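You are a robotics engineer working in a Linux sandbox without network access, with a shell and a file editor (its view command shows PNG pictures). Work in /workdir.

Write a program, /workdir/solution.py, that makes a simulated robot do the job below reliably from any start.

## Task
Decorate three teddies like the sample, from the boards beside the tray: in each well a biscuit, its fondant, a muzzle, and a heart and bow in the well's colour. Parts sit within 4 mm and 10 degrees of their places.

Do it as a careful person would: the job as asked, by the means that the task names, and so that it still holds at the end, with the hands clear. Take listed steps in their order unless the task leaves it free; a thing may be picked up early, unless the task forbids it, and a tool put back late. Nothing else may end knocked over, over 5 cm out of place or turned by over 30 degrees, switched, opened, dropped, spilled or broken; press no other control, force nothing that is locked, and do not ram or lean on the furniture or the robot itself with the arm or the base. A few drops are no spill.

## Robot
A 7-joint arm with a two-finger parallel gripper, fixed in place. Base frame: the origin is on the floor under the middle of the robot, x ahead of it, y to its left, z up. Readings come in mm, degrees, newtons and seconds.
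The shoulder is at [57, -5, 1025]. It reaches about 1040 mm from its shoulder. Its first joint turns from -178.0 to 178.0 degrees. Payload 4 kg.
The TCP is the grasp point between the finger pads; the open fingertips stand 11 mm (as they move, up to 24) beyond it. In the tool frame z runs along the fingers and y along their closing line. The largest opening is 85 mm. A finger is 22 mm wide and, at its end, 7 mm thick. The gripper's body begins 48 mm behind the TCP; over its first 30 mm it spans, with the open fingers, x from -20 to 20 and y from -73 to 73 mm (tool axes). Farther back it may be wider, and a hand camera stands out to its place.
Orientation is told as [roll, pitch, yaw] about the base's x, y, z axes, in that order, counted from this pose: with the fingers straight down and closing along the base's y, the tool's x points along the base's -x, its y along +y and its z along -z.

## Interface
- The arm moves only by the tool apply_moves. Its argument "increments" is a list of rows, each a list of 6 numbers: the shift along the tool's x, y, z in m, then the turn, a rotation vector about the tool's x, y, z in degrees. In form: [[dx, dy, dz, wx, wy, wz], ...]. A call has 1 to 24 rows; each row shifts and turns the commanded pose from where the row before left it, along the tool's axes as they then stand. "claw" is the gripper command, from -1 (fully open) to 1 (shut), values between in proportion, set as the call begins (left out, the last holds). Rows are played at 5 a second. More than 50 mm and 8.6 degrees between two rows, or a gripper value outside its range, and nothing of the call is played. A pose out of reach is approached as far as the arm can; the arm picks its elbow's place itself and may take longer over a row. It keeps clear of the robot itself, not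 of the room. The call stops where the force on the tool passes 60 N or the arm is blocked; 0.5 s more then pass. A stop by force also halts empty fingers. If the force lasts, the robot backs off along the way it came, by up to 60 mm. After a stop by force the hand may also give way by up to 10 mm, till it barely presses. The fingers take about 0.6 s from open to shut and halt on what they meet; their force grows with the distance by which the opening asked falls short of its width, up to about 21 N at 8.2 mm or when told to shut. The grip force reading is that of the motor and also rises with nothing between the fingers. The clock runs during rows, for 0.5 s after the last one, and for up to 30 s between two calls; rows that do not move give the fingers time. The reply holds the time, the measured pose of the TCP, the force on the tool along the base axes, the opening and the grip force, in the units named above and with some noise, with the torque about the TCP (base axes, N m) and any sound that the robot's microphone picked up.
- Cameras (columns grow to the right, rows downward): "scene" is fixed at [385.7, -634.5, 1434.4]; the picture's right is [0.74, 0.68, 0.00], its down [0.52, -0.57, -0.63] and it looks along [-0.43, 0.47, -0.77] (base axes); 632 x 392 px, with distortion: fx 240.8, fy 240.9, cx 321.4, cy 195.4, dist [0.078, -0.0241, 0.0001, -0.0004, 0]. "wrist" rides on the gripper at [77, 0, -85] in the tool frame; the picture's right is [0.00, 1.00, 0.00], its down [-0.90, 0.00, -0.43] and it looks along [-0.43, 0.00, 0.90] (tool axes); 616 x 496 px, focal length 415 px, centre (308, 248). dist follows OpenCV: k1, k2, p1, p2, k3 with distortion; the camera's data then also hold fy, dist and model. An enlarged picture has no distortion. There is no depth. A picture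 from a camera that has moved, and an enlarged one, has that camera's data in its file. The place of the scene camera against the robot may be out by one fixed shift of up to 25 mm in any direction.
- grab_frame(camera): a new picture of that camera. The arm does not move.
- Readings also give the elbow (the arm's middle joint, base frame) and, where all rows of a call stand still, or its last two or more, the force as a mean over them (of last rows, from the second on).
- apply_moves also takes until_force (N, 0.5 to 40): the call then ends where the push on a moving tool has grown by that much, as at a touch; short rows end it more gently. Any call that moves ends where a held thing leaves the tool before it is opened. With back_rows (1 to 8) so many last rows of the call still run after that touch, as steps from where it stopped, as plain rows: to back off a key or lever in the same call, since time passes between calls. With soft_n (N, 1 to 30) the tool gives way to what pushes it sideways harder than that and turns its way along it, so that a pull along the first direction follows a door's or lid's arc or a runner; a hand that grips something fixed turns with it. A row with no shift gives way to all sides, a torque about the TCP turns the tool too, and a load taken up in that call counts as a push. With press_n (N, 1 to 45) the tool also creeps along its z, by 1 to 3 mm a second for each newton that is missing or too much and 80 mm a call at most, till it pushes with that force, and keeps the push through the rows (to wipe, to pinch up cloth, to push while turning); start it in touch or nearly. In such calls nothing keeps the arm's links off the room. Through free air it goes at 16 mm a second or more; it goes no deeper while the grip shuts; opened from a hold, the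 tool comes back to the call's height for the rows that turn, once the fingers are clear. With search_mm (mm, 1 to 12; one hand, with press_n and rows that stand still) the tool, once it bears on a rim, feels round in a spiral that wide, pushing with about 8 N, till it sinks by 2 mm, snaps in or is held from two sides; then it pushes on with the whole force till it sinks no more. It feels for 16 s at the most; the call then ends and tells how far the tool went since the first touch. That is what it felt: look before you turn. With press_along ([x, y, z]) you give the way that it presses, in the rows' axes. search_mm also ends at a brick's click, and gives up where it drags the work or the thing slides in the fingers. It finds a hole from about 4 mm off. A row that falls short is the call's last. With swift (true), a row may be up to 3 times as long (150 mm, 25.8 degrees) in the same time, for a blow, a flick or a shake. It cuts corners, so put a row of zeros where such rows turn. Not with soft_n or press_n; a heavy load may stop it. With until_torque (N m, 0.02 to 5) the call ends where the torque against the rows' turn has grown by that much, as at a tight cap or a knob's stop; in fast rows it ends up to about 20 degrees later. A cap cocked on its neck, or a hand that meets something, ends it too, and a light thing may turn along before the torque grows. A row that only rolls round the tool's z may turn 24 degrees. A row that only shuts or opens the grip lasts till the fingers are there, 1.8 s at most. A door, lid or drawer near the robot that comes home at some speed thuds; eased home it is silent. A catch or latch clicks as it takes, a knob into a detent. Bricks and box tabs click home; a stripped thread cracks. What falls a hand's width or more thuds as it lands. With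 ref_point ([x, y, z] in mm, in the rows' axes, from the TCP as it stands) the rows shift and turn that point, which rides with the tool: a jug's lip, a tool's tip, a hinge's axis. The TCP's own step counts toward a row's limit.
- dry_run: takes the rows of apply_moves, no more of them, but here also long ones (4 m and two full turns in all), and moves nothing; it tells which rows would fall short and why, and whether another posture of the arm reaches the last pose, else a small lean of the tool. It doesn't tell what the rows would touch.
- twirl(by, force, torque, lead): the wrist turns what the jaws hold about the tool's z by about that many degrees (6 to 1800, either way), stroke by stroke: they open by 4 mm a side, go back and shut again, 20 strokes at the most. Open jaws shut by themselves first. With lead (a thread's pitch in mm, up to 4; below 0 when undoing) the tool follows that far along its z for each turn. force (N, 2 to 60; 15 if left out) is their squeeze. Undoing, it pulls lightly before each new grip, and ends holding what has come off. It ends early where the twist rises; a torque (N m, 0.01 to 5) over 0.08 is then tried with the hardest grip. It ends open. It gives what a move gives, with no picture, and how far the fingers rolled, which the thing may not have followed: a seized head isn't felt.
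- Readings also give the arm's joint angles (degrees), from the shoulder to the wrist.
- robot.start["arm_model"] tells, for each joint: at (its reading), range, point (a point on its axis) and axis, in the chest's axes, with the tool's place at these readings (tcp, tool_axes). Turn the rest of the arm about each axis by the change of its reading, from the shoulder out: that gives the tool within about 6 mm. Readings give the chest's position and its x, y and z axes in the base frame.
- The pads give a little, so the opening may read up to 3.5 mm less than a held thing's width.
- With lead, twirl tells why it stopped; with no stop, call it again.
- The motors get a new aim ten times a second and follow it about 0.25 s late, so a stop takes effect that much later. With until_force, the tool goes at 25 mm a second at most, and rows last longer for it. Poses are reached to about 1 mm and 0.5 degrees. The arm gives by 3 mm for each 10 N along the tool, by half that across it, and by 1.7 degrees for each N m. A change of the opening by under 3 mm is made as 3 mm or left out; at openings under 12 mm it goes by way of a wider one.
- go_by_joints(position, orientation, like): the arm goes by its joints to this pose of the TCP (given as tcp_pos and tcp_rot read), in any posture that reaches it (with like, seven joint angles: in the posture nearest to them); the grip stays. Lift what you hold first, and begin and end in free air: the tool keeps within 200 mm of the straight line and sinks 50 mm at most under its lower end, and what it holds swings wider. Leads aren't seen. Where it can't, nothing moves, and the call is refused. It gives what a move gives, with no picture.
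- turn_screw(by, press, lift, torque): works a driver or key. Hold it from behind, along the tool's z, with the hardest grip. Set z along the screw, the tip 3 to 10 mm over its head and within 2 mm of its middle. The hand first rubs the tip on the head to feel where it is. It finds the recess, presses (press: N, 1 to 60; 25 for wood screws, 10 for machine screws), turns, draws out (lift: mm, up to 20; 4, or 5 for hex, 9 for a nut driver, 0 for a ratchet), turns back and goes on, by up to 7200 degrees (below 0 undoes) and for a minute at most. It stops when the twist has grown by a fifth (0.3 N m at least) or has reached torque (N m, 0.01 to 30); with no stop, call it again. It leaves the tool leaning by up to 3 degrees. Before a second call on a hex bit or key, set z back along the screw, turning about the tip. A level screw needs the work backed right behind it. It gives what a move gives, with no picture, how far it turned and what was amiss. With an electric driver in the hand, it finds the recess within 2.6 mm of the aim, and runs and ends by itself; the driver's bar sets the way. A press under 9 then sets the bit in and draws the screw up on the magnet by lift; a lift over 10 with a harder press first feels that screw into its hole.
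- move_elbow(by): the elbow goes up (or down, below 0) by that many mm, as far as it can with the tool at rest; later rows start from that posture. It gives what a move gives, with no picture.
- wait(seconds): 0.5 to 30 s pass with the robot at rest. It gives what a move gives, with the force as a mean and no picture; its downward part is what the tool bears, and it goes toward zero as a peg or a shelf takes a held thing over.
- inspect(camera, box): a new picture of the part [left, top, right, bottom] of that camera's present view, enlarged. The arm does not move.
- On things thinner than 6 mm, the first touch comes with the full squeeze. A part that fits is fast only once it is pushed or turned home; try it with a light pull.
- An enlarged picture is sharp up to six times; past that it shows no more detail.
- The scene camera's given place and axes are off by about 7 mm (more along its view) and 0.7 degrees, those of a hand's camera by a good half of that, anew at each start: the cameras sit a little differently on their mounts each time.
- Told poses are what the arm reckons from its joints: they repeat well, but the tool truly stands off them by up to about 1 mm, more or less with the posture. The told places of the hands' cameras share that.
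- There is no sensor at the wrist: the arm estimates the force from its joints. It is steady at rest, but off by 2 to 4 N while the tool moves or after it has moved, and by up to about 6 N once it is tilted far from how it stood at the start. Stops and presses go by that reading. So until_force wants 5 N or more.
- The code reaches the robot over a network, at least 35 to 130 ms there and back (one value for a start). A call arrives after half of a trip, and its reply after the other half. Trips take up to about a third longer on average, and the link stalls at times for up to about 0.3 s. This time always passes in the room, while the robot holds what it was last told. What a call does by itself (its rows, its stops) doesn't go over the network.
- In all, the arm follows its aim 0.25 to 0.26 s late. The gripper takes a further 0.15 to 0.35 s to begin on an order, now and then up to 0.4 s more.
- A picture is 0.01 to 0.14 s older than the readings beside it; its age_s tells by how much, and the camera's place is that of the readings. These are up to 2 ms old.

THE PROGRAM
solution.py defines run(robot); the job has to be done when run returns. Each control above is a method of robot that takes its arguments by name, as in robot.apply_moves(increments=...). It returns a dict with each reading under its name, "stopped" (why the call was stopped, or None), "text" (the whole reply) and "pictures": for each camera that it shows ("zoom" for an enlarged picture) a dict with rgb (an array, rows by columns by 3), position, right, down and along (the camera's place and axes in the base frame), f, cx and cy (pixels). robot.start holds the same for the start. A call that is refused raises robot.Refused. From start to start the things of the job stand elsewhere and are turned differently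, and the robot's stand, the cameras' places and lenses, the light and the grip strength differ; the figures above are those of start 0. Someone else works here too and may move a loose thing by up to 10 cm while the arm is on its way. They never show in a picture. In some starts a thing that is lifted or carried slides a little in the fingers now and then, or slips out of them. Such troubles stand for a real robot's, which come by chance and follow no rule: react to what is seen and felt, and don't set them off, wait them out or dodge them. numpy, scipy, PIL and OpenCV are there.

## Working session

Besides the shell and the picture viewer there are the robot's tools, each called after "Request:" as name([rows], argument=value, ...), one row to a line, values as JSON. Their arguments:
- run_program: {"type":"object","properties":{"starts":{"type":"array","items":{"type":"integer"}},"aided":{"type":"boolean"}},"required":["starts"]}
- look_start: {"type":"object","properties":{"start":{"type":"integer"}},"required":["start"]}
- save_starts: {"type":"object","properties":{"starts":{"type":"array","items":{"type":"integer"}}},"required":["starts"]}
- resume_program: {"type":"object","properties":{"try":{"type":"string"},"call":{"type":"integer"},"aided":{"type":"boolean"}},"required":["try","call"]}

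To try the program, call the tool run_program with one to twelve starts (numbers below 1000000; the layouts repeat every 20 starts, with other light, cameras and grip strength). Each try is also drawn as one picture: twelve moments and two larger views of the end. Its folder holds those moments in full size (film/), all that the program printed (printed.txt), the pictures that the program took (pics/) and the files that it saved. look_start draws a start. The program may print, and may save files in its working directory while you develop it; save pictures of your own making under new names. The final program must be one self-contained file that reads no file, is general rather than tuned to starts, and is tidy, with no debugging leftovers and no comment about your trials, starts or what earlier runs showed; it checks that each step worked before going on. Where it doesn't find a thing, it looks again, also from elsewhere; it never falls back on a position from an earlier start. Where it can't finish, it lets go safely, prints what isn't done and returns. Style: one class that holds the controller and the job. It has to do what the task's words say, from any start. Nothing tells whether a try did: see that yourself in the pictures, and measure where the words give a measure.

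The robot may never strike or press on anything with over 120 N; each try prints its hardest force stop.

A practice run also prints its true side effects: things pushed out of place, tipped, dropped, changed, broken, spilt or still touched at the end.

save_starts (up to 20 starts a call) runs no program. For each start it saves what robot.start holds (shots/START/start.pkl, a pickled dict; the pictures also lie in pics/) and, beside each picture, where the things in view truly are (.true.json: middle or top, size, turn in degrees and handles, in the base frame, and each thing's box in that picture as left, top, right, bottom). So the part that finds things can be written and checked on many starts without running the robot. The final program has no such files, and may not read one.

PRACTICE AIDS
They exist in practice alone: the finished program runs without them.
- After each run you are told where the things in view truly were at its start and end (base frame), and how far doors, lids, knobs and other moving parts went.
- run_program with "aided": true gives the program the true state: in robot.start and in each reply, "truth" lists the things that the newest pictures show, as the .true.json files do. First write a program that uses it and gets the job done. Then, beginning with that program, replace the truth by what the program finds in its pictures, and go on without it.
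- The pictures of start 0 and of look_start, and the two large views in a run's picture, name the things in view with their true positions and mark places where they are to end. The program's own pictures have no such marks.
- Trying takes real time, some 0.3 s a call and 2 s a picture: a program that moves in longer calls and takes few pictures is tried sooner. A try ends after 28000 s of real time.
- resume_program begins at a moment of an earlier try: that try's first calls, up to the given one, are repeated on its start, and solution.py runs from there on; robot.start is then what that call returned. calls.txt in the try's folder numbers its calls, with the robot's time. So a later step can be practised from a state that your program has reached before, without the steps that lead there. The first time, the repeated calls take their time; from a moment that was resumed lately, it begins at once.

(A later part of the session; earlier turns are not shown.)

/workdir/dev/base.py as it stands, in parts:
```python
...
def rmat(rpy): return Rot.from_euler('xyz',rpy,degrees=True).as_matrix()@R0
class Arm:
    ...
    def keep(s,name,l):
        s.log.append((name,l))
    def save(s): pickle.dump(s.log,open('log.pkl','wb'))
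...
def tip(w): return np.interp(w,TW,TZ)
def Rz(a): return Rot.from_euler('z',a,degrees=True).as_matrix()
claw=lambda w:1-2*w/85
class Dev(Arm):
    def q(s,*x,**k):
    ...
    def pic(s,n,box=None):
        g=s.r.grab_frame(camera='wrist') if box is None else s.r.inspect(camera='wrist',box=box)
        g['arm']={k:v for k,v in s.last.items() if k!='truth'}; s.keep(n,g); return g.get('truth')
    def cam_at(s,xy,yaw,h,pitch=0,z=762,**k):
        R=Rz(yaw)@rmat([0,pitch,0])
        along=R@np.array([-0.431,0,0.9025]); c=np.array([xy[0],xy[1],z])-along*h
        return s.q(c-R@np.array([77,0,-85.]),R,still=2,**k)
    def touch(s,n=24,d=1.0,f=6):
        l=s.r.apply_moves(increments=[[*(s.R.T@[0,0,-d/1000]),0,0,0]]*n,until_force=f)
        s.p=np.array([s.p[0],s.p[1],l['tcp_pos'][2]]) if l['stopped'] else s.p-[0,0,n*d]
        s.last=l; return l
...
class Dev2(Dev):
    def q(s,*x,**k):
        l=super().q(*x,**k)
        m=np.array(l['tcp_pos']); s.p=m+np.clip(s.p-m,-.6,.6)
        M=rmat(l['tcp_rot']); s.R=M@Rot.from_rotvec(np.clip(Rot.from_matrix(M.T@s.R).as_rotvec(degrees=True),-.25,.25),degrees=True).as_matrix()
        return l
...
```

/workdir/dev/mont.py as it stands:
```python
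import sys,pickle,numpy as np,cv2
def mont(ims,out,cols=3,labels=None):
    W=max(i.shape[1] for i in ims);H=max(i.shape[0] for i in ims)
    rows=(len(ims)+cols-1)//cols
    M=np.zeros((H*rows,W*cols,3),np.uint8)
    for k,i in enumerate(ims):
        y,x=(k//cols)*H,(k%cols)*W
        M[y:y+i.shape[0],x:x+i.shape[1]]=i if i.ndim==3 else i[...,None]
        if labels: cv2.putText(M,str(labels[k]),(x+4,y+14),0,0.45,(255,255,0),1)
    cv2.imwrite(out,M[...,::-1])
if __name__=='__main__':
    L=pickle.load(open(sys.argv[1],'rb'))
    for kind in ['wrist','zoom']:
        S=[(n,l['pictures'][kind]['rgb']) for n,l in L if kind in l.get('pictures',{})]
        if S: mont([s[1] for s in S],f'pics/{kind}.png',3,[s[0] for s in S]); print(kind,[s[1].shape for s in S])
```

View /workdir/start0/pics/000_wrist.png

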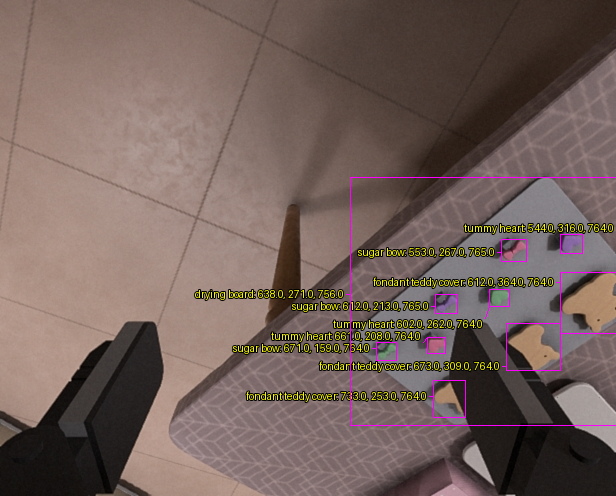

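View /workdir/start0/pics/000_scene.png

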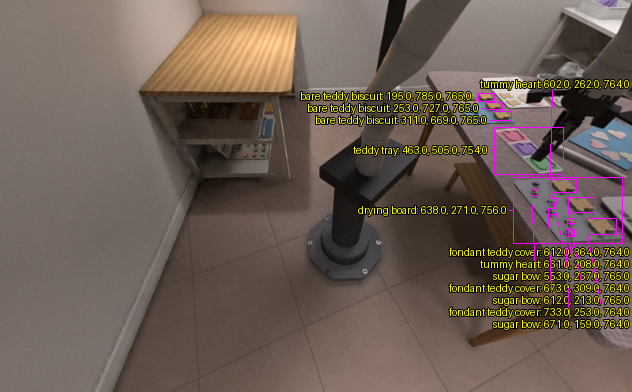

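```bash
cd /workdir; cat shots/0/pics/*scene.true.json 2>/dev/null | head -c 2500; ls shots/0 shots/0/pics; python -c "
import pickle
L=pickle.load(open('runs/006_start7/log.pkl','rb'))
print([n for n,l in L])
n,l=L[0]
print(l.keys()); print({k:v for k,v in l['pictures']['wrist'].items() if k!='rgb'})
for t in l['truth']: print(t)
"; cat dev/explore7.py
```

```text
{"time_s": 0.0, "things": [{"name": "teddy tray", "centre": [463.0, 505.0, 754.0], "size": [270.0, 100.0, 9.0], "yaw": -38.0, "tilt": 0, "foot_top_z": [750.0, 759.0], "box": [494, 127, 563, 174]}, {"name": "bare teddy biscuit", "centre": [195.0, 785.0, 765.0], "size": [60.0, 60.0, 6.0], "yaw": -45.0, "tilt": 0, "foot_top_z": [762.0, 768.0], "box": [478, 93, 494, 101]}, {"name": "fondant teddy cover", "centre": [612.0, 364.0, 764.0], "size": [58.0, 58.0, 4.0], "yaw": -43.0, "tilt": 0, "foot_top_z": [762.0, 766.0], "box": [551, 179, 576, 192]}, {"name": "tummy heart", "centre": [661.0, 208.0, 764.0], "size": [19.0, 17.0, 4.0], "yaw": -43.0, "tilt": 0, "foot_top_z": [762.0, 766.0], "box": [567, 218, 575, 223]}, {"name": "sugar bow", "centre": [553.0, 267.0, 765.0], "size": [21.0, 10.0, 5.0], "yaw": -43.0, "tilt": 0, "foot_top_z": [762.0, 767.0], "box": [531, 189, 539, 195]}, {"name": "bare teddy biscuit", "centre": [253.0, 727.0, 765.0], "size": [60.0, 60.0, 6.0], "yaw": -45.0, "tilt": 0, "foot_top_z": [762.0, 768.0], "box": [485, 102, 502, 109]}, {"name": "fondant teddy cover", "centre": [673.0, 309.0, 764.0], "size": [58.0, 58.0, 4.0], "yaw": -43.0, "tilt": 0, "foot_top_z": [762.0, 765.0], "box": [568, 197, 595, 212]}, {"name": "tummy heart", "centre": [544.0, 316.0, 764.0], "size": [19.0, 17.0, 4.0], "yaw": -43.0, "tilt": 0, "foot_top_z": [762.0, 767.0]}, {"name": "sugar bow", "centre": [612.0, 213.0, 765.0],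 "size": [21.0, 10.0, 5.0], "yaw": -43.0, "tilt": 0, "foot_top_z": [762.0, 767.0], "box": [548, 208, 555, 214]}, {"name": "bare teddy biscuit", "centre": [311.0, 669.0, 765.0], "size": [60.0, 60.0, 6.0], "yaw": -45.0, "tilt": 0, "foot_top_z": [762.0, 768.0], "box": [493, 111, 511, 120]}, {"name": "fondant teddy cover", "centre": [733.0, 253.0, 764.0], "size": [58.0, 58.0, 4.0], "yaw": -43.0, "tilt": 0, "foot_top_z": [762.0, 765.0], "box": [587, 218, 616, 234]}, {"name": "tummy heart", "centre": [602.0, 262.0, 764.0], "size": [19.0, 17.0, 4.0], "yaw": -43.0, "tilt": 0, "foot_top_z": [762.0, 767.0], "box": [549, 198, 556, 203]}, {"name": "sugar bow", "centre": [671.0, 159.0, 764.0], "size": [21.0, 10.0, 5.0], "yaw": -43.0, "tilt": 0, "foot_top_z": [762.0, 767.0], "box": [565, 229, 574, 236]}, {"name": "drying board", "centre": [638.0, 271.0, 756.0], "size": [250.0, 190.0, 12.0], "yaw": -43.0, "tilt": 0, "foot_top_z": [750.0, 762.0], "box": [513, 177, 622, 243]}]}shots/0:
pics
start.pkl

shots/0/pics:
000_scene.json
000_scene.png
000_scene.true.json
000_wrist.json
000_wrist.png
000_wrist.true.json
['bis0 pre', 'bis0 held', 'bis0 hover', 'bis0 done', 'bis1 pre', 'bis1 held', 'bis1 hover', 'bis1 done', 'bis2 pre', 'bis2 held', 'bis2 hover', 'bis2 done', 'fon0 pre', 'fon0 held', 'fon0 hover', 'fon0 done', 'fon1 pre', 'fon1 held', 'fon1 hover', 'fon1 done', 'fon2 pre', 'fon2 held', 'fon2 hover', 'fon2 done', 'muz0 pre', 'muz0 held', 'muz0 hover', 'muz0 done', 'muz1 pre', 'muz1 held', 'muz1 hover', 'muz1 done', 'muz2 pre', 'muz2 held', 'muz2 hover', 'muz2 done', 'hea0 pre', 'hea0 held', 'hea0 hover', 'hea0 done', 'hea1 pre', 'hea1 held', 'hea1 hover', 'hea1 done', 'hea2 pre', 'hea2 held', 'hea2 hover', 'hea2 done', 'bow0 pre', 'bow0 held', 'bow0 hover', 'bow0 done', 'bow1 pre',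 'bow1 held', 'bow1 hover', 'bow1 done', 'bow2 pre', 'bow2 held', 'bow2 hover', 'bow2 done', 'end']
dict_keys(['stopped', 'text', 'taken', 'truth', 'pictures', 'arm'])
{'position': array([336.4, 696.7, 899.6]), 'right': array([ 0.6577, -0.7534,  0.0031]), 'down': array([-0.6801, -0.5919,  0.4326]), 'along': array([-0.3241, -0.2866, -0.9016]), 'f': 415.2, 'cx': 308.0, 'cy': 248.0, 'age_s': 0.025}
{'name': 'teddy tray', 'centre': [525.0, 380.0, 754.0], 'size': [270.0, 100.0, 9.0], 'yaw': -44.0, 'tilt': 0, 'foot_top_z': [750.0, 759.0]}
{'name': 'bare teddy biscuit', 'centre': [270.0, 639.0, 765.0], 'size': [60.0, 60.0, 6.0], 'yaw': -49.0, 'tilt': 0, 'foot_top_z': [762.0, 768.0]}
{'name': 'fondant teddy cover', 'centre': [675.0, 213.0, 764.0], 'size': [58.0, 58.0, 4.0], 'yaw': -39.0, 'tilt': 0, 'foot_top_z': [762.0, 766.0]}
{'name': 'sugar muzzle', 'centre': [251.0, 514.0, 764.0], 'size': [14.0, 14.0, 5.0], 'yaw': -49.0, 'tilt': 0, 'foot_top_z': [762.0, 767.0]}
{'name': 'tummy heart', 'centre': [735.0, 61.0, 764.0], 'size': [19.0, 17.0, 4.0], 'yaw': -39.0, 'tilt': 0, 'foot_top_z': [762.0, 766.0]}
{'name': 'bare teddy biscuit', 'centre': [324.0, 577.0, 765.0], 'size': [60.0, 60.0, 6.0], 'yaw': -49.0, 'tilt': 0, 'foot_top_z': [762.0, 768.0]}
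{'name': 'fondant teddy cover', 'centre': [739.0, 162.0, 764.0], 'size': [58.0, 58.0, 4.0], 'yaw': -39.0, 'tilt': 0, 'foot_top_z': [762.0, 765.0]}
{'name': 'sugar muzzle', 'centre': [280.0, 480.0, 764.0], 'size': [14.0, 14.0, 5.0], 'yaw': -49.0, 'tilt': 0, 'foot_top_z': [762.0, 767.0]}
{'name': 'tummy heart', 'centre': [610.0, 161.0, 764.0], 'size': [19.0, 17.0, 4.0], 'yaw': -39.0, 'tilt': 0, 'foot_top_z': [762.0, 767.0]}
{'name': 'bare teddy biscuit', 'centre': [378.0, 515.0, 765.0], 'size': [60.0, 60.0, 6.0], 'yaw': -49.0, 'tilt': 0, 'foot_top_z': [762.0, 768.0]}
{'name': 'fondant teddy cover', 'centre': [803.0, 111.0, 764.0], 'size': [58.0, 58.0, 4.0], 'yaw': -39.0, 'tilt': 0, 'foot_top_z': [762.0, 765.0]}
{'name': 'sugar muzzle', 'centre': [310.0, 446.0, 764.0], 'size': [14.0, 14.0, 5.0], 'yaw': -49.0, 'tilt': 0, 'foot_top_z': [762.0, 767.0]}
{'name': 'tummy heart', 'centre': [673.0, 111.0, 764.0], 'size': [19.0, 17.0, 4.0], 'yaw': -39.0, 'tilt': 0, 'foot_top_z': [762.0, 767.0]}
{'name': 'fondant bear', 'centre': [331.0, 730.0, 758.0], 'corners': [[365.0, 736.0, 757.0], [335.0, 763.0, 757.0], [300.0, 733.0, 758.0], [334.0, 699.0, 758.0]], 'top_z': 759.0}
{'name': 'sample teddy', 'centre': [200.0, 575.0, 763.0], 'size': [74.0, 88.0, 16.0], 'yaw': -49.0, 'tilt': 0, 'foot_top_z': [755.0, 771.0]}
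{'name': 'biscuit board', 'centre': [285.0, 543.0, 756.0], 'size': [250.0, 190.0, 12.0], 'yaw': -49.0, 'tilt': 0, 'foot_top_z': [750.0, 762.0]}
CFG={445:[(8,-2,37,0),(8,-4,37,0),(12,-2,38,0)],389:[(8,-2,37,1),(12,-2,37,1),(12,-4,36,0)],430:[(14,-1,38,0),(8,-1,37.5,1),(8,-4,35,0)]}
def run(robot):
    a=Dev2(robot)
    tr=[t for t in robot.start['truth'] if t['name']=='teddy tray'][0]; tc=np.array(tr['centre'],float)
    a.q([tc[0],tc[1],900],[0,0,-135],claw=claw(20)); a.q([tc[0],tc[1],790],[0,0,-135],step=20); DZ=a.touch()['tcp_pos'][2]-23.7-755
    a.q([tc[0],tc[1],900],[0,0,-135])
    def near(n,c):
        T=[t for t in a.last['truth'] if t['name']==n]
        return min(T,key=lambda t:np.linalg.norm(np.array(t['centre'][:2])-c[:2])) if T else None
    def st(t): return '%d %d y%d t%d z%d'%(*t['centre'][:2],t['yaw'],t['tilt'],t['foot_top_z'][0]) if t else None
    a.cam_at(tc+[210,-210,0],-135,280,25.5,claw=-1); T=a.pic('db'); n='fondant teddy cover'
    for t,(yc,low,ask,two) in zip([t for t in T if t['name']==n],CFG[int(tc[0])]):
        c=np.array(t['centre'],float); yaw=t['yaw']; R=Rz(yaw-90)@rmat([0,0,0]); w=39
        p=c+Rz(yaw)@[0,yc,0]; p[2]=762+low+DZ+tip(w)
        print('cfg',yc,low,ask,two,st(t))
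        for i in range(3):
            a.q(p+[0,0,15],R,claw=claw(w+10)); a.q(p+[0,0,15],R); l0=a.exact(p,R)
            if two: a.q(a.p,R,claw=claw(ask+5),still=3)
            l1=a.q(a.p,R,claw=claw(ask),still=5)
            l2=a.q(p+[0,0,10],R,step=10,still=5); t2=near(n,c)
            a.exact(p,R,step=5); a.q(p,R,claw=claw(w+8),still=5); a.q(p+[0,0,25],R,step=12)
            print('  err',(l0['tcp_pos']-p).round(1),'w',l1['width'],l1['gripper_force'],'F',l1['ft_force'],'|',l2['width'],l2['gripper_force'],'held',st(t2),t2['size'])
        a.cam_at(c,yaw-90,190,25.5); a.pic('z',[208,158,408,338])
    a.save()
```

```bash
cd /workdir; python -c "
import pickle,sys
sys.path.insert(0,'dev')
from mont import mont
L=pickle.load(open('runs/006_start7/log.pkl','rb'))
S=[(n,list(l['pictures'].values())[0]['rgb']) for n,l in L]
idx=[i for i in range(len(S))]
sel=[2,3,4,14,15,16,26,27,28]
mont([S[i][1] for i in sel],'pics/a.png',3,[S[i][0] for i in sel])
"
```

```text
(no output)
```

View /workdir/pics/a.png

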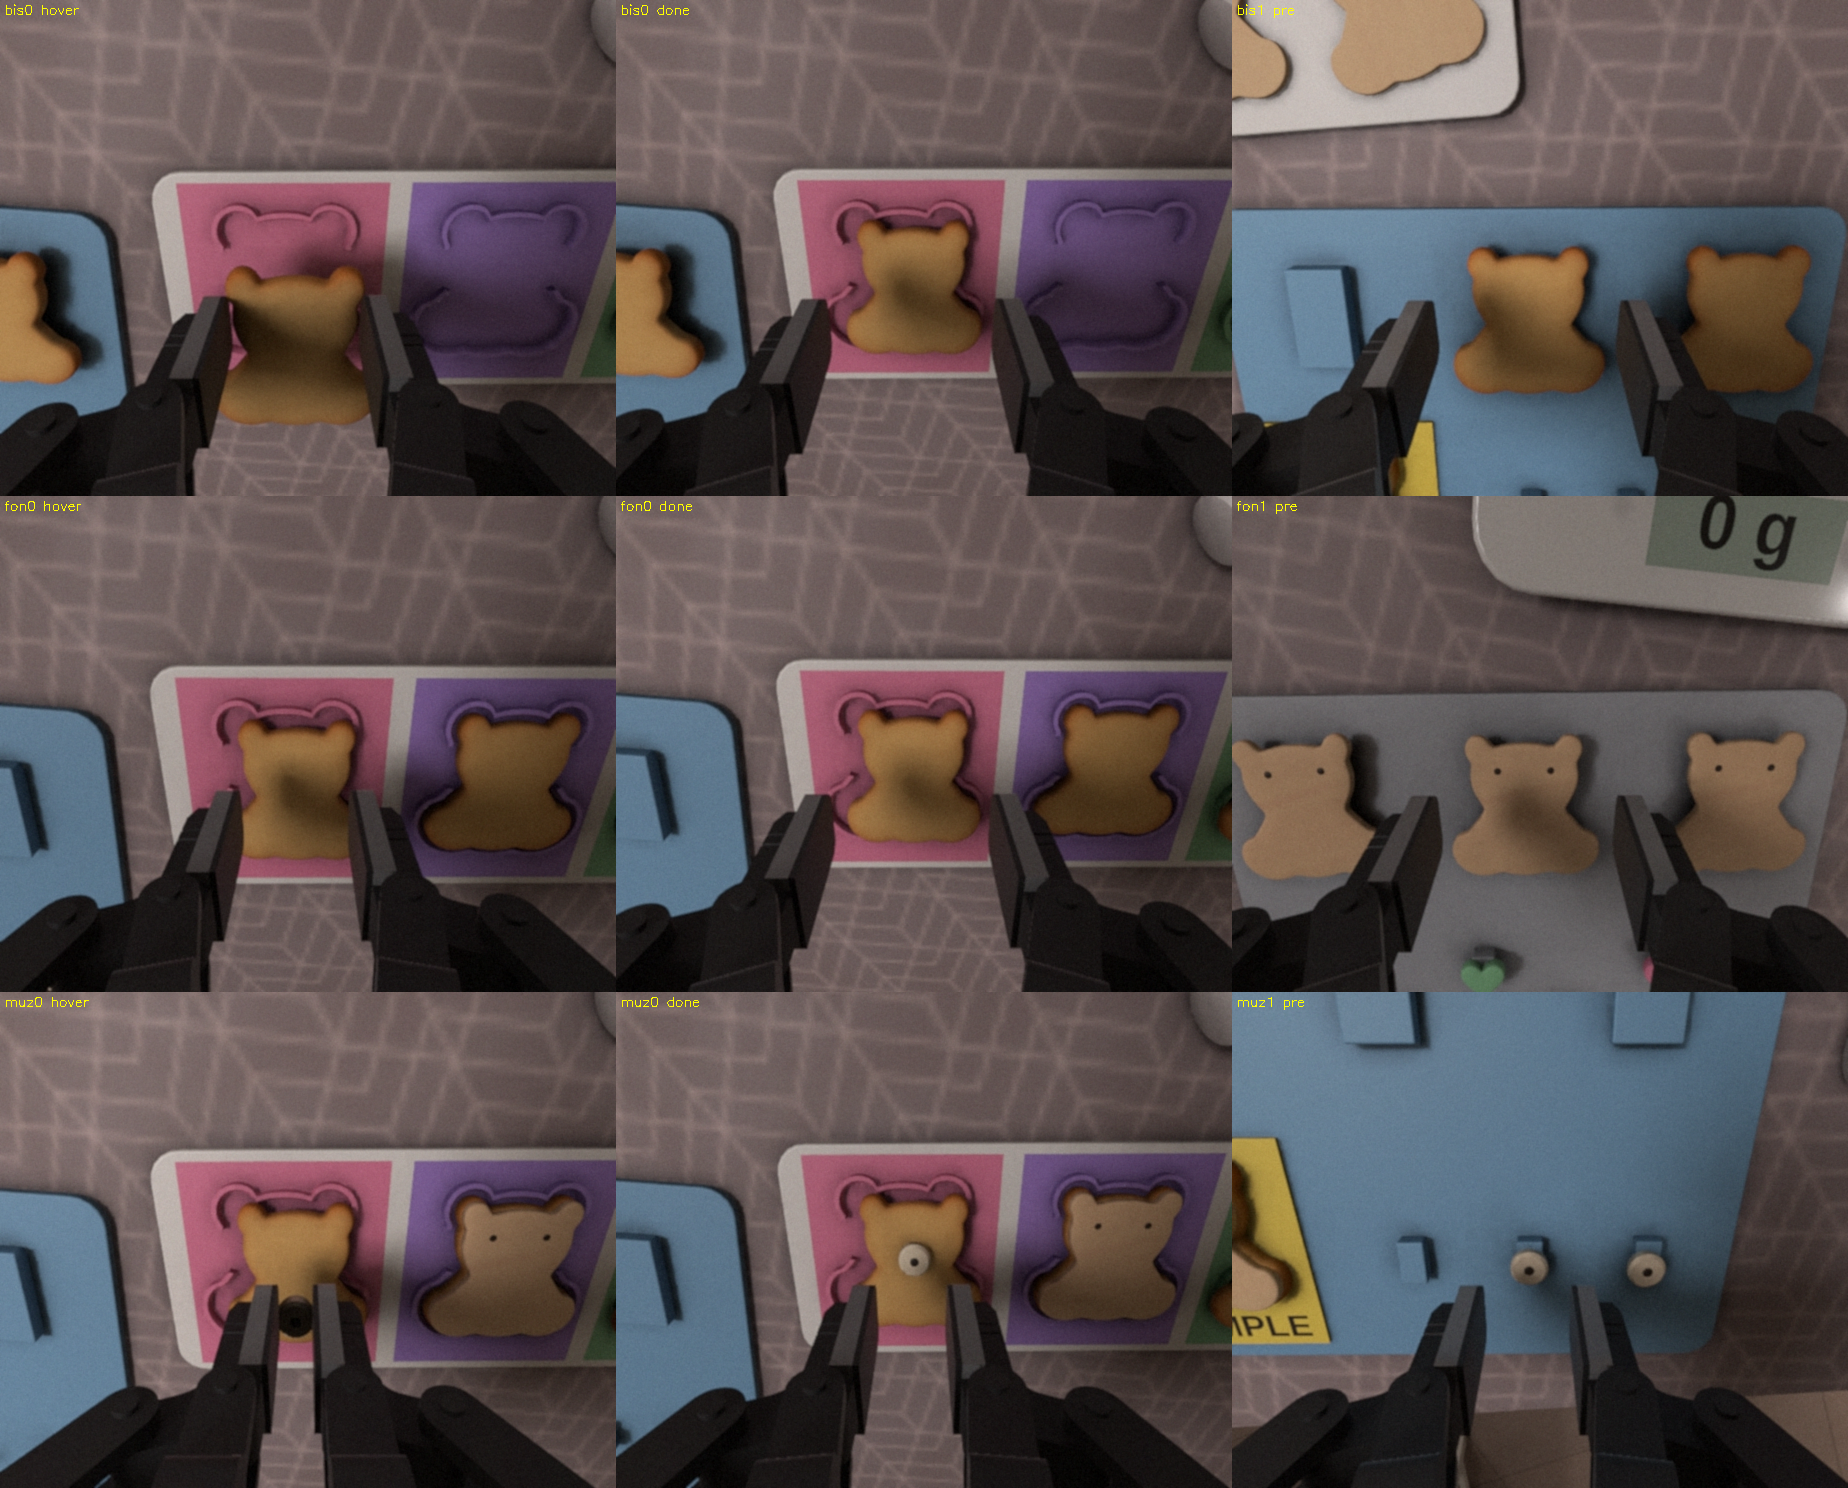

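```bash
cd /workdir; cat > dev/explore8.py <<'E'
def run(robot):
    a=Dev2(robot)
    tr=[t for t in robot.start['truth'] if t['name']=='teddy tray'][0]; tc=np.array(tr['centre'],float); ty=tr['yaw']
    z0=robot.start['tcp_pos'][2]
    a.keep('start',robot.start)
    a.q([500,150,z0],[0,0,-80])
    for az in (25,50):
        a.q(Rz(az)@[560,0,z0],Rz(az-180)@rmat([0,25.5,0]),still=2); a.pic('search')
    for dy,pitch,h in ((0,25.5,280),(-80,25.5,230),(0,0,200),(80,25.5,230),(0,40,200)):
        a.cam_at(tc,ty-90+dy,h,pitch,z=755); a.pic('cal')
    R=Rz(ty-90)@rmat([0,0,0])
    a.q([tc[0],tc[1],810],R,claw=claw(20)); a.q([tc[0],tc[1],786],R,step=15); l=a.touch(); a.keep('touch',l)
    a.q([tc[0],tc[1],860],R); T=[]
    for sx in (-290,290):
        a.cam_at(tc+Rz(ty)@[sx,-55,0],ty-90,300,25.5,claw=-1); T+=a.pic('survey')
    def close(t,w,yc,lean):
        c=np.array(t['centre'],float); yaw=t['yaw']; R=Rz(yaw-90)@rmat([0,lean,0])
        p=c+Rz(yaw)@[0,yc,0]; p[2]=762; p=p-R[:,2]*tip(w)
        a.q(p-R[:,2]*60-R[:,0]*55+[0,0,10],R,claw=claw(w),still=2); a.pic('A '+t['name'])
        a.q(p+[0,0,30],R,still=2); a.pic('B '+t['name'])
    seen=set()
    for name,w,yc in (('fondant teddy cover',62,12),('tummy heart',32,2),('sugar bow',34,0),('bare teddy biscuit',62,10),('sugar muzzle',28,0),('sample teddy',85,0)):
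        S=sorted([t for t in T if t['name']==name],key=lambda t:np.linalg.norm(np.array(t['centre'][:2])-[60,0]))
        if not S: print('missing',name); continue
        t=S[0]; r=np.linalg.norm(np.array(t['centre'][:2])-[60,0])
        if name=='sample teddy': t=dict(t); a.q(a.p+[0,0,30],a.R)
        close(t,w,yc,0 if r<690 else 15)
    a.save()
E
cat dev/base.py dev/explore8.py > solution.py
```

```text
(no output)
```

Request:
run_program(starts=[0,1,2,4,5,6,8,9,10,12], aided=true)

```text
start 0: the program ran to its end; ended at 55 s after 43 calls; force stops 0; side effects: none; picture: runs/012_start0/film.png
truly, at the start (base frame, mm): teddy tray middle [463.0, 505.0, 754.0], turned -38.0 degrees; bare teddy biscuit middle [195.0, 785.0, 765.0], turned -45.0 degrees; fondant teddy cover middle [612.0, 364.0, 764.0], turned -43.0 degrees; tummy heart middle [661.0, 208.0, 764.0], turned -43.0 degrees; sugar bow middle [553.0, 267.0, 765.0], turned -43.0 degrees; bare teddy biscuit middle [253.0, 727.0, 765.0], turned -45.0 degrees; fondant teddy cover middle [673.0, 309.0, 764.0], turned -43.0 degrees; tummy heart middle [544.0, 316.0, 764.0], turned -43.0 degrees; sugar bow middle [612.0, 213.0, 765.0], turned -43.0 degrees; bare teddy biscuit middle [311.0, 669.0, 765.0], turned -45.0 degrees; fondant teddy cover middle [733.0, 253.0, 764.0], turned -43.0 degrees; tummy heart middle [602.0, 262.0, 764.0], turned -43.0 degrees; sugar bow middle [671.0, 159.0, 764.0], turned -43.0 degrees; drying board middle [638.0, 271.0, 756.0], turned -43.0 degrees
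truly, at the end (base frame, mm): teddy tray middle [463.0, 505.0, 754.0], turned -38.0 degrees; bare teddy biscuit middle [195.0, 785.0, 765.0], turned -45.0 degrees; fondant teddy cover middle [612.0, 364.0, 764.0], turned -43.0 degrees; sugar muzzle middle [184.0, 658.0, 764.0], turned -45.0 degrees; tummy heart middle [661.0, 208.0, 764.0], turned -43.0 degrees; sugar bow middle [553.0, 267.0, 765.0], turned -43.0 degrees; bare teddy biscuit middle [253.0, 727.0, 765.0], turned -45.0 degrees; fondant teddy cover middle [673.0, 309.0, 764.0], turned -43.0 degrees; sugar muzzle middle [216.0, 627.0, 764.0], turned -45.0 degrees; sugar bow middle [612.0, 213.0, 765.0], turned -43.0 degrees; bare teddy biscuit middle [311.0, 669.0, 765.0], turned -45.0 degrees; fondant teddy cover middle [733.0, 253.0, 764.0], turned -43.0 degrees; sugar muzzle middle [248.0, 595.0, 764.0], turned -45.0 degrees; tummy heart middle [602.0, 262.0, 764.0], turned -43.0 degrees; sugar bow middle [671.0, 159.0, 764.0], turned -43.0 degrees; biscuit board middle [216.0, 690.0, 756.0], turned -45.0 degrees
truly, parts that move: kitchen scale tare button slides from 0 (shut) to 2 (open) mm: -0 at the start, -0 to -0 on the way, -0 at the end
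missing sample teddy

start 1: the program ran to its end; ended at 60 s after 48 calls; force stops 0; side effects: none; picture: runs/012_start1/film.png
truly, at the start (base frame, mm): teddy tray middle [463.0, 442.0, 754.0], turned -53.0 degrees; bare teddy biscuit middle [180.0, 729.0, 765.0], turned -49.0 degrees; fondant teddy cover middle [613.0, 293.0, 764.0], turned -45.0 degrees; sugar muzzle middle [161.0, 604.0, 764.0], turned -49.0 degrees; bare teddy biscuit middle [234.0, 668.0, 765.0], turned -49.0 degrees; fondant teddy cover middle [671.0, 235.0, 764.0], turned -45.0 degrees; sugar muzzle middle [191.0, 570.0, 764.0], turned -49.0 degrees; tummy heart middle [542.0, 248.0, 764.0], turned -45.0 degrees; bare teddy biscuit middle [288.0, 606.0, 765.0], turned -49.0 degrees; fondant teddy cover middle [729.0, 177.0, 764.0], turned -45.0 degrees; sugar muzzle middle [220.0, 536.0, 764.0], turned -49.0 degrees; tummy heart middle [599.0, 192.0, 764.0], turned -45.0 degrees; biscuit board middle [195.0, 633.0, 756.0], turned -49.0 degrees; sample teddy middle [110.0, 665.0, 763.0], turned -49.0 degrees
truly, at the end (base frame, mm): teddy tray middle [463.0, 442.0, 754.0], turned -53.0 degrees; bare teddy biscuit middle [180.0, 729.0, 765.0], turned -49.0 degrees; fondant teddy cover middle [613.0, 293.0, 764.0], turned -45.0 degrees; sugar muzzle middle [161.0, 604.0, 764.0], turned -49.0 degrees; bare teddy biscuit middle [234.0, 668.0, 765.0], turned -49.0 degrees; fondant teddy cover middle [671.0, 235.0, 764.0], turned -45.0 degrees; bare teddy biscuit middle [288.0, 606.0, 765.0], turned -49.0 degrees; fondant teddy cover middle [729.0, 177.0, 764.0], turned -45.0 degrees; sample teddy middle [110.0, 665.0, 763.0], turned -49.0 degrees; biscuit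 board middle [195.0, 633.0, 756.0], turned -49.0 degrees; fondant bear middle [261.0, 801.0, 758.0]; fondant bear middle [309.0, 755.0, 758.0]; rolling board middle [276.0, 877.0, 753.0], turned -45.0 degrees; fondant lump middle [225.0, 933.0, 768.0]; rolled fondant sheet middle [363.0, 843.0, 758.0]; heart cutter middle [531.0, 741.0, 760.0], turned -45.0 degrees
truly, parts that move: pink gift box lid turns from 0 (shut) to 125 (open) degrees: -0 at the start, -0 to -0 on the way, -0 at the end

start 2: the program ran to its end; ended at 59 s after 48 calls; force stops 0; side effects: none; picture: runs/012_start2/film.png
truly, at the start (base frame, mm): teddy tray middle [465.0, 310.0, 754.0], turned -55.0 degrees; bare teddy biscuit middle [203.0, 611.0, 765.0], turned -39.0 degrees; fondant teddy cover middle [655.0, 192.0, 764.0], turned -47.0 degrees; bare teddy biscuit middle [266.0, 560.0, 765.0], turned -39.0 degrees; fondant teddy cover middle [711.0, 133.0, 764.0], turned -47.0 degrees; tummy heart middle [582.0, 149.0, 764.0], turned -47.0 degrees; bare teddy biscuit middle [330.0, 508.0, 765.0], turned -39.0 degrees; fondant teddy cover middle [767.0, 73.0, 764.0], turned -47.0 degrees; sugar muzzle middle [275.0, 428.0, 764.0], turned -39.0 degrees; biscuit board middle [233.0, 519.0, 756.0], turned -39.0 degrees; rolling pin middle [679.0, 381.0, 763.0], turned 170.0 degrees; sample teddy middle [144.0, 537.0, 763.0], turned -39.0 degrees
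truly, at the end (base frame, mm): teddy tray middle [465.0, 310.0, 754.0], turned -55.0 degrees; bare teddy biscuit middle [203.0, 611.0, 765.0], turned -39.0 degrees; fondant teddy cover middle [655.0, 192.0, 764.0], turned -47.0 degrees; sugar muzzle middle [205.0, 484.0, 764.0], turned -39.0 degrees; bare teddy biscuit middle [266.0, 560.0, 765.0], turned -39.0 degrees; fondant teddy cover middle [711.0, 133.0, 764.0], turned -47.0 degrees; bare teddy biscuit middle [330.0, 508.0, 765.0], turned -39.0 degrees; fondant teddy cover middle [767.0, 73.0, 764.0], turned -47.0 degrees; sample teddy middle [144.0, 537.0, 763.0], turned -39.0 degrees; biscuit board middle [233.0, 519.0, 756.0], turned -39.0 degrees; fondant bear middle [296.0, 695.0, 758.0]; fondant bear middle [344.0, 649.0, 758.0]; rolling board middle [311.0, 771.0, 753.0], turned -45.0 degrees; fondant lump middle [261.0, 826.0, 768.0]; rolled fondant sheet middle [398.0, 737.0, 758.0]; heart cutter middle [566.0, 635.0, 760.0], turned -45.0 degrees
truly, parts that move: pink gift box lid turns from 0 (shut) to 125 (open) degrees: -0 at the start, -0 to -0 on the way, -0 at the end

start 4: the program ran to its end; ended at 56 s after 43 calls; force stops 0; side effects: none; picture: runs/012_start4/film.png
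truly, at the start (base frame, mm): teddy tray middle [407.0, 410.0, 754.0], turned -35.0 degrees; bare teddy biscuit middle [149.0, 677.0, 765.0], turned -43.0 degrees; fondant teddy cover middle [595.0, 261.0, 764.0], turned -45.0 degrees; sugar muzzle middle [143.0, 550.0, 764.0], turned -43.0 degrees; tummy heart middle [637.0, 102.0, 764.0], turned -45.0 degrees; sugar bow middle [531.0, 166.0, 765.0], turned -45.0 degrees; bare teddy biscuit middle [209.0, 622.0, 765.0], turned -43.0 degrees; fondant teddy cover middle [653.0, 203.0, 764.0], turned -45.0 degrees; sugar muzzle middle [177.0, 520.0, 764.0], turned -43.0 degrees; tummy heart middle [524.0, 215.0, 764.0], turned -45.0 degrees; sugar bow middle [587.0, 109.0, 765.0], turned -45.0 degrees; bare teddy biscuit middle [269.0, 566.0, 765.0], turned -43.0 degrees; fondant teddy cover middle [710.0, 145.0, 764.0], turned -45.0 degrees; sugar muzzle middle [210.0, 489.0, 764.0], turned -43.0 degrees; tummy heart middle [580.0, 159.0, 764.0], turned -45.0 degrees; sugar bow middle [644.0, 53.0, 764.0], turned -45.0 degrees
truly, at the end (base frame, mm): teddy tray middle [407.0, 410.0, 754.0], turned -35.0 degrees; bare teddy biscuit middle [149.0, 677.0, 765.0], turned -43.0 degrees; fondant teddy cover middle [595.0, 261.0, 764.0], turned -45.0 degrees; sugar muzzle middle [143.0, 550.0, 764.0], turned -43.0 degrees; tummy heart middle [637.0, 102.0, 764.0], turned -45.0 degrees; sugar bow middle [531.0, 166.0, 765.0], turned -45.0 degrees; bare teddy biscuit middle [209.0, 622.0, 765.0], turned -43.0 degrees; fondant teddy cover middle [653.0, 203.0, 764.0], turned -45.0 degrees; sugar muzzle middle [177.0, 520.0, 764.0], turned -43.0 degrees; tummy heart middle [524.0, 215.0, 764.0], turned -45.0 degrees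; sugar bow middle [587.0, 109.0, 765.0], turned -45.0 degrees; bare teddy biscuit middle [269.0, 566.0, 765.0], turned -43.0 degrees; fondant teddy cover middle [710.0, 145.0, 764.0], turned -45.0 degrees; sugar muzzle middle [210.0, 489.0, 764.0], turned -43.0 degrees; tummy heart middle [580.0, 159.0, 764.0], turned -45.0 degrees; sugar bow middle [644.0, 53.0, 764.0], turned -45.0 degrees
missing sample teddy

start 5: the program ran to its end; ended at 59 s after 48 calls; force stops 0; side effects: none; picture: runs/012_start5/film.png
truly, at the start (base frame, mm): teddy tray middle [536.0, 328.0, 754.0], turned -48.0 degrees; bare teddy biscuit middle [299.0, 609.0, 765.0], turned -49.0 degrees; fondant teddy cover middle [700.0, 189.0, 764.0], turned -37.0 degrees; sugar muzzle middle [279.0, 484.0, 764.0], turned -49.0 degrees; tummy heart middle [764.0, 38.0, 764.0], turned -37.0 degrees; sugar bow middle [650.0, 86.0, 765.0], turned -37.0 degrees; bare teddy biscuit middle [353.0, 547.0, 765.0], turned -49.0 degrees; fondant teddy cover middle [766.0, 140.0, 764.0], turned -37.0 degrees; sugar muzzle middle [308.0, 450.0, 764.0], turned -49.0 degrees; tummy heart middle [636.0, 134.0, 764.0], turned -37.0 degrees; sugar bow middle [714.0, 38.0, 765.0], turned -37.0 degrees; bare teddy biscuit middle [406.0, 485.0, 765.0], turned -49.0 degrees; fondant teddy cover middle [831.0, 90.0, 764.0], turned -37.0 degrees; sugar muzzle middle [338.0, 416.0, 764.0], turned -49.0 degrees; tummy heart middle [700.0, 86.0, 764.0], turned -37.0 degrees; sugar bow middle [778.0, -10.0, 764.0], turned -37.0 degrees
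truly, at the end (base frame, mm): teddy tray middle [536.0, 328.0, 754.0], turned -48.0 degrees; bare teddy biscuit middle [299.0, 609.0, 765.0], turned -49.0 degrees; fondant teddy cover middle [700.0, 189.0, 764.0], turned -37.0 degrees; sugar muzzle middle [279.0, 484.0, 764.0], turned -49.0 degrees; bare teddy biscuit middle [353.0, 547.0, 765.0], turned -49.0 degrees; fondant teddy cover middle [766.0, 140.0, 764.0], turned -37.0 degrees; sugar muzzle middle [308.0, 450.0, 764.0], turned -49.0 degrees; bare teddy biscuit middle [406.0, 485.0, 765.0], turned -49.0 degrees; fondant teddy cover middle [831.0, 90.0, 764.0], turned -37.0 degrees; sugar muzzle middle [338.0, 416.0, 764.0], turned -49.0 degrees; sample teddy middle [228.0, 546.0, 763.0], turned -49.0 degrees; biscuit board middle [313.0, 513.0, 756.0], turned -49.0 degrees; fondant bear middle [366.0, 695.0, 758.0]; fondant bear middle [415.0, 650.0, 758.0]; rolling board middle [382.0, 771.0, 753.0], turned -45.0 degrees; rolled fondant sheet middle [468.0, 737.0, 758.0]
truly, parts that move: pink gift box lid turns from 0 (shut) to 125 (open) degrees: -0 at the start, -0 to -0 on the way, -0 at the end

start 6: the program ran to its end; ended at 56 s after 43 calls; force stops 0; side effects: none; picture: runs/012_start6/film.png
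truly, at the start (base frame, mm): teddy tray middle [438.0, 437.0, 754.0], turned -48.0 degrees; bare teddy biscuit middle [195.0, 714.0, 765.0], turned -45.0 degrees; fondant teddy cover middle [594.0, 303.0, 764.0], turned -41.0 degrees; sugar muzzle middle [184.0, 588.0, 764.0], turned -45.0 degrees; tummy heart middle [649.0, 149.0, 764.0], turned -41.0 degrees; sugar bow middle [538.0, 204.0, 765.0], turned -41.0 degrees; bare teddy biscuit middle [253.0, 656.0, 765.0], turned -45.0 degrees; fondant teddy cover middle [656.0, 250.0, 764.0], turned -41.0 degrees; sugar muzzle middle [216.0, 556.0, 764.0], turned -45.0 degrees; tummy heart middle [527.0, 253.0, 764.0], turned -41.0 degrees; sugar bow middle [599.0, 152.0, 765.0], turned -41.0 degrees; bare teddy biscuit middle [311.0, 598.0, 765.0], turned -45.0 degrees; fondant teddy cover middle [719.0, 197.0, 764.0], turned -41.0 degrees; sugar muzzle middle [248.0, 524.0, 764.0], turned -45.0 degrees; tummy heart middle [588.0, 201.0, 764.0], turned -41.0 degrees; biscuit board middle [216.0, 620.0, 756.0], turned -45.0 degrees
truly, at the end (base frame, mm): teddy tray middle [438.0, 437.0, 754.0], turned -48.0 degrees; bare teddy biscuit middle [195.0, 714.0, 765.0], turned -45.0 degrees; fondant teddy cover middle [594.0, 303.0, 764.0], turned -41.0 degrees; sugar muzzle middle [184.0, 588.0, 764.0], turned -45.0 degrees; tummy heart middle [649.0, 149.0, 764.0], turned -41.0 degrees; bare teddy biscuit middle [253.0, 656.0, 765.0], turned -45.0 degrees; fondant teddy cover middle [656.0, 250.0, 764.0], turned -41.0 degrees; sugar muzzle middle [216.0, 556.0, 764.0], turned -45.0 degrees; sugar bow middle [599.0, 152.0, 765.0], turned -41.0 degrees; bare teddy biscuit middle [311.0, 598.0, 765.0], turned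 -45.0 degrees; fondant teddy cover middle [719.0, 197.0, 764.0], turned -41.0 degrees; sugar muzzle middle [248.0, 524.0, 764.0], turned -45.0 degrees; tummy heart middle [588.0, 201.0, 764.0], turned -41.0 degrees; biscuit board middle [216.0, 620.0, 756.0], turned -45.0 degrees; sample teddy middle [129.0, 646.0, 763.0], turned -45.0 degrees; fondant bear middle [309.0, 756.0, 758.0]
missing sample teddy

start 8: the program ran to its end; ended at 59 s after 48 calls; force stops 0; side effects: none; picture: runs/012_start8/film.png
truly, at the start (base frame, mm): teddy tray middle [552.0, 323.0, 754.0], turned -58.0 degrees; bare teddy biscuit middle [300.0, 614.0, 765.0], turned -51.0 degrees; fondant teddy cover middle [705.0, 179.0, 764.0], turned -38.0 degrees; tummy heart middle [768.0, 27.0, 764.0], turned -38.0 degrees; sugar bow middle [654.0, 77.0, 765.0], turned -38.0 degrees; bare teddy biscuit middle [352.0, 550.0, 765.0], turned -51.0 degrees; fondant teddy cover middle [770.0, 129.0, 764.0], turned -38.0 degrees; tummy heart middle [641.0, 125.0, 764.0], turned -38.0 degrees; sugar bow middle [718.0, 28.0, 765.0], turned -38.0 degrees; bare teddy biscuit middle [404.0, 487.0, 765.0], turned -51.0 degrees; fondant teddy cover middle [835.0, 79.0, 764.0], turned -38.0 degrees; tummy heart middle [704.0, 76.0, 764.0], turned -38.0 degrees; sugar bow middle [781.0, -21.0, 764.0], turned -38.0 degrees
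truly, at the end (base frame, mm): teddy tray middle [552.0, 323.0, 754.0], turned -58.0 degrees; bare teddy biscuit middle [300.0, 614.0, 765.0], turned -51.0 degrees; fondant teddy cover middle [705.0, 179.0, 764.0], turned -38.0 degrees; sugar muzzle middle [277.0, 489.0, 764.0], turned -51.0 degrees; bare teddy biscuit middle [352.0, 550.0, 765.0], turned -51.0 degrees; fondant teddy cover middle [770.0, 129.0, 764.0], turned -38.0 degrees; bare teddy biscuit middle [404.0, 487.0, 765.0], turned -51.0 degrees; fondant teddy cover middle [835.0, 79.0, 764.0], turned -38.0 degrees; sample teddy middle [228.0, 552.0, 763.0], turned -51.0 degrees; biscuit board middle [312.0, 517.0, 756.0], turned -51.0 degrees; fondant bear middle [366.0, 695.0, 758.0]; fondant bear middle [415.0, 650.0, 758.0]; rolling board middle [382.0, 771.0, 753.0], turned -45.0 degrees; rolled fondant sheet middle [468.0, 737.0, 758.0]; heart cutter middle [637.0, 635.0, 760.0], turned -45.0 degrees; decoration dish middle [572.0, 820.0, 754.0], turned -45.0 degrees
truly, parts that move: pink gift box lid turns from 0 (shut) to 125 (open) degrees: -0 at the start, -0 to -0 on the way, -0 at the end

start 9: the program ran to its end; ended at 56 s after 43 calls; force stops 0; side effects: none; picture: runs/012_start9/film.png
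truly, at the start (base frame, mm): teddy tray middle [438.0, 395.0, 754.0], turned -47.0 degrees; bare teddy biscuit middle [176.0, 655.0, 765.0], turned -41.0 degrees; fondant teddy cover middle [620.0, 229.0, 764.0], turned -49.0 degrees; tummy heart middle [652.0, 68.0, 764.0], turned -49.0 degrees; sugar bow middle [550.0, 139.0, 765.0], turned -49.0 degrees; bare teddy biscuit middle [238.0, 601.0, 765.0], turned -41.0 degrees; fondant teddy cover middle [674.0, 167.0, 764.0], turned -49.0 degrees; tummy heart middle [547.0, 188.0, 764.0], turned -49.0 degrees; sugar bow middle [603.0, 78.0, 765.0], turned -49.0 degrees; bare teddy biscuit middle [300.0, 548.0, 765.0], turned -41.0 degrees; fondant teddy cover middle [728.0, 106.0, 764.0], turned -49.0 degrees; sugar muzzle middle [243.0, 469.0, 764.0], turned -41.0 degrees; tummy heart middle [599.0, 128.0, 764.0], turned -49.0 degrees; sugar bow middle [656.0, 18.0, 764.0], turned -49.0 degrees
truly, at the end (base frame, mm): teddy tray middle [438.0, 395.0, 754.0], turned -47.0 degrees; bare teddy biscuit middle [176.0, 655.0, 765.0], turned -41.0 degrees; fondant teddy cover middle [620.0, 229.0, 764.0], turned -49.0 degrees; sugar muzzle middle [175.0, 528.0, 764.0], turned -41.0 degrees; tummy heart middle [652.0, 68.0, 764.0], turned -49.0 degrees; sugar bow middle [550.0, 139.0, 765.0], turned -49.0 degrees; bare teddy biscuit middle [238.0, 601.0, 765.0], turned -41.0 degrees; fondant teddy cover middle [674.0, 167.0, 764.0], turned -49.0 degrees; sugar muzzle middle [209.0, 499.0, 764.0], turned -41.0 degrees; tummy heart middle [547.0, 188.0, 764.0], turned -49.0 degrees; sugar bow middle [603.0, 78.0, 765.0], turned -49.0 degrees; bare teddy biscuit middle [300.0, 548.0, 765.0], turned -41.0 degrees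; fondant teddy cover middle [728.0, 106.0, 764.0], turned -49.0 degrees; sugar muzzle middle [243.0, 469.0, 764.0], turned -41.0 degrees; tummy heart middle [599.0, 128.0, 764.0], turned -49.0 degrees; sugar bow middle [656.0, 18.0, 764.0], turned -49.0 degrees
truly, parts that move: kitchen scale tare button slides from 0 (shut) to 2 (open) mm: -0 at the start, -0 to -0 on the way, -0 at the end
missing sample teddy

start 10: the program ran to its end; ended at 55 s after 43 calls; force stops 0; side effects: none; picture: runs/012_start10/film.png
truly, at the start (base frame, mm): teddy tray middle [446.0, 383.0, 754.0], turned -43.0 degrees; bare teddy biscuit middle [191.0, 646.0, 765.0], turned -42.0 degrees; fondant teddy cover middle [601.0, 219.0, 764.0], turned -40.0 degrees; sugar muzzle middle [187.0, 519.0, 764.0], turned -42.0 degrees; tummy heart middle [656.0, 65.0, 764.0], turned -40.0 degrees; sugar bow middle [545.0, 119.0, 765.0], turned -40.0 degrees; bare teddy biscuit middle [252.0, 591.0, 765.0], turned -42.0 degrees; fondant teddy cover middle [663.0, 166.0, 764.0], turned -40.0 degrees; sugar muzzle middle [220.0, 489.0, 764.0], turned -42.0 degrees; tummy heart middle [534.0, 168.0, 764.0], turned -40.0 degrees; sugar bow middle [606.0, 68.0, 765.0], turned -40.0 degrees; bare teddy biscuit middle [313.0, 536.0, 765.0], turned -42.0 degrees; fondant teddy cover middle [726.0, 113.0, 764.0], turned -40.0 degrees; sugar muzzle middle [254.0, 459.0, 764.0], turned -42.0 degrees; tummy heart middle [595.0, 116.0, 764.0], turned -40.0 degrees; sugar bow middle [667.0, 16.0, 764.0], turned -40.0 degrees
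truly, at the end (base frame, mm): teddy tray middle [446.0, 383.0, 754.0], turned -43.0 degrees; bare teddy biscuit middle [191.0, 646.0, 765.0], turned -42.0 degrees; fondant teddy cover middle [601.0, 219.0, 764.0], turned -40.0 degrees; sugar muzzle middle [187.0, 519.0, 764.0], turned -42.0 degrees; tummy heart middle [656.0, 65.0, 764.0], turned -40.0 degrees; sugar bow middle [545.0, 119.0, 765.0], turned -40.0 degrees; bare teddy biscuit middle [252.0, 591.0, 765.0], turned -42.0 degrees; fondant teddy cover middle [663.0, 166.0, 764.0], turned -40.0 degrees; sugar muzzle middle [220.0, 489.0, 764.0], turned -42.0 degrees; tummy heart middle [534.0, 168.0, 764.0], turned -40.0 degrees; sugar bow middle [606.0, 68.0, 765.0], turned -40.0 degrees; bare teddy biscuit middle [313.0, 536.0, 765.0], turned -42.0 degrees; fondant teddy cover middle [726.0, 113.0, 764.0], turned -40.0 degrees; sugar muzzle middle [254.0, 459.0, 764.0], turned -42.0 degrees; tummy heart middle [595.0, 116.0, 764.0], turned -40.0 degrees; sugar bow middle [667.0, 16.0, 764.0], turned -40.0 degrees
truly, parts that move: kitchen scale tare button slides from 0 (shut) to 2 (open) mm: -0 at the start, -0 to -0 on the way, -0 at the end
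missing sample teddy

start 12: the program ran to its end; ended at 62 s after 48 calls; force stops 0; side effects: none; picture: runs/012_start12/film.png
truly, at the start (base frame, mm): teddy tray middle [447.0, 411.0, 754.0], turned -44.0 degrees; bare teddy biscuit middle [211.0, 691.0, 765.0], turned -43.0 degrees; fondant teddy cover middle [652.0, 258.0, 764.0], turned -48.0 degrees; sugar muzzle middle [205.0, 564.0, 764.0], turned -43.0 degrees; tummy heart middle [687.0, 98.0, 764.0], turned -48.0 degrees; sugar bow middle [584.0, 166.0, 765.0], turned -48.0 degrees; bare teddy biscuit middle [271.0, 635.0, 765.0], turned -43.0 degrees; fondant teddy cover middle [707.0, 197.0, 764.0], turned -48.0 degrees; sugar muzzle middle [238.0, 533.0, 764.0], turned -43.0 degrees; tummy heart middle [579.0, 216.0, 764.0], turned -48.0 degrees; sugar bow middle [638.0, 107.0, 765.0], turned -48.0 degrees; bare teddy biscuit middle [331.0, 579.0, 765.0], turned -43.0 degrees; fondant teddy cover middle [763.0, 136.0, 764.0], turned -48.0 degrees; sugar muzzle middle [271.0, 503.0, 764.0], turned -43.0 degrees; tummy heart middle [633.0, 157.0, 764.0], turned -48.0 degrees; sugar bow middle [692.0, 48.0, 764.0], turned -48.0 degrees
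truly, at the end (base frame, mm): teddy tray middle [447.0, 411.0, 754.0], turned -44.0 degrees; bare teddy biscuit middle [211.0, 691.0, 765.0], turned -43.0 degrees; fondant teddy cover middle [652.0, 258.0, 764.0], turned -48.0 degrees; sugar muzzle middle [205.0, 564.0, 764.0], turned -43.0 degrees; tummy heart middle [687.0, 98.0, 764.0], turned -48.0 degrees; sugar bow middle [584.0, 166.0, 765.0], turned -48.0 degrees; bare teddy biscuit middle [271.0, 635.0, 765.0], turned -43.0 degrees; fondant teddy cover middle [707.0, 197.0, 764.0], turned -48.0 degrees; sugar muzzle middle [238.0, 533.0, 764.0], turned -43.0 degrees; tummy heart middle [579.0, 216.0, 764.0], turned -48.0 degrees; bare teddy biscuit middle [331.0, 579.0, 765.0], turned -43.0 degrees; fondant teddy cover middle [763.0, 136.0, 764.0], turned -48.0 degrees; sugar muzzle middle [271.0, 503.0, 764.0], turned -43.0 degrees; tummy heart middle [633.0, 157.0, 764.0], turned -48.0 degrees; sample teddy middle [148.0, 620.0, 763.0], turned -43.0 degrees; biscuit board middle [236.0, 597.0, 756.0], turned -43.0 degrees
truly, parts that move: kitchen scale tare button slides from 0 (shut) to 2 (open) mm: -0 at the start, -0 to -0 on the way, -0 at the end
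```

```bash
cd /workdir; python -c "
import pickle,sys,cv2
sys.path.insert(0,'dev')
from mont import mont
ims=[];lab=[]
for s in [0,1,2,4,5,6,8,9,10,12]:
    L=pickle.load(open(f'runs/012_start{s}/log.pkl','rb'))
    for n,l in L:
        if n=='survey': ims.append(cv2.resize(l['pictures']['wrist']['rgb'],None,fx=.62,fy=.62,interpolation=cv2.INTER_AREA)); lab.append(s)
mont(ims,'pics/a.png',5,lab)
"
```

```text
(no output)
```

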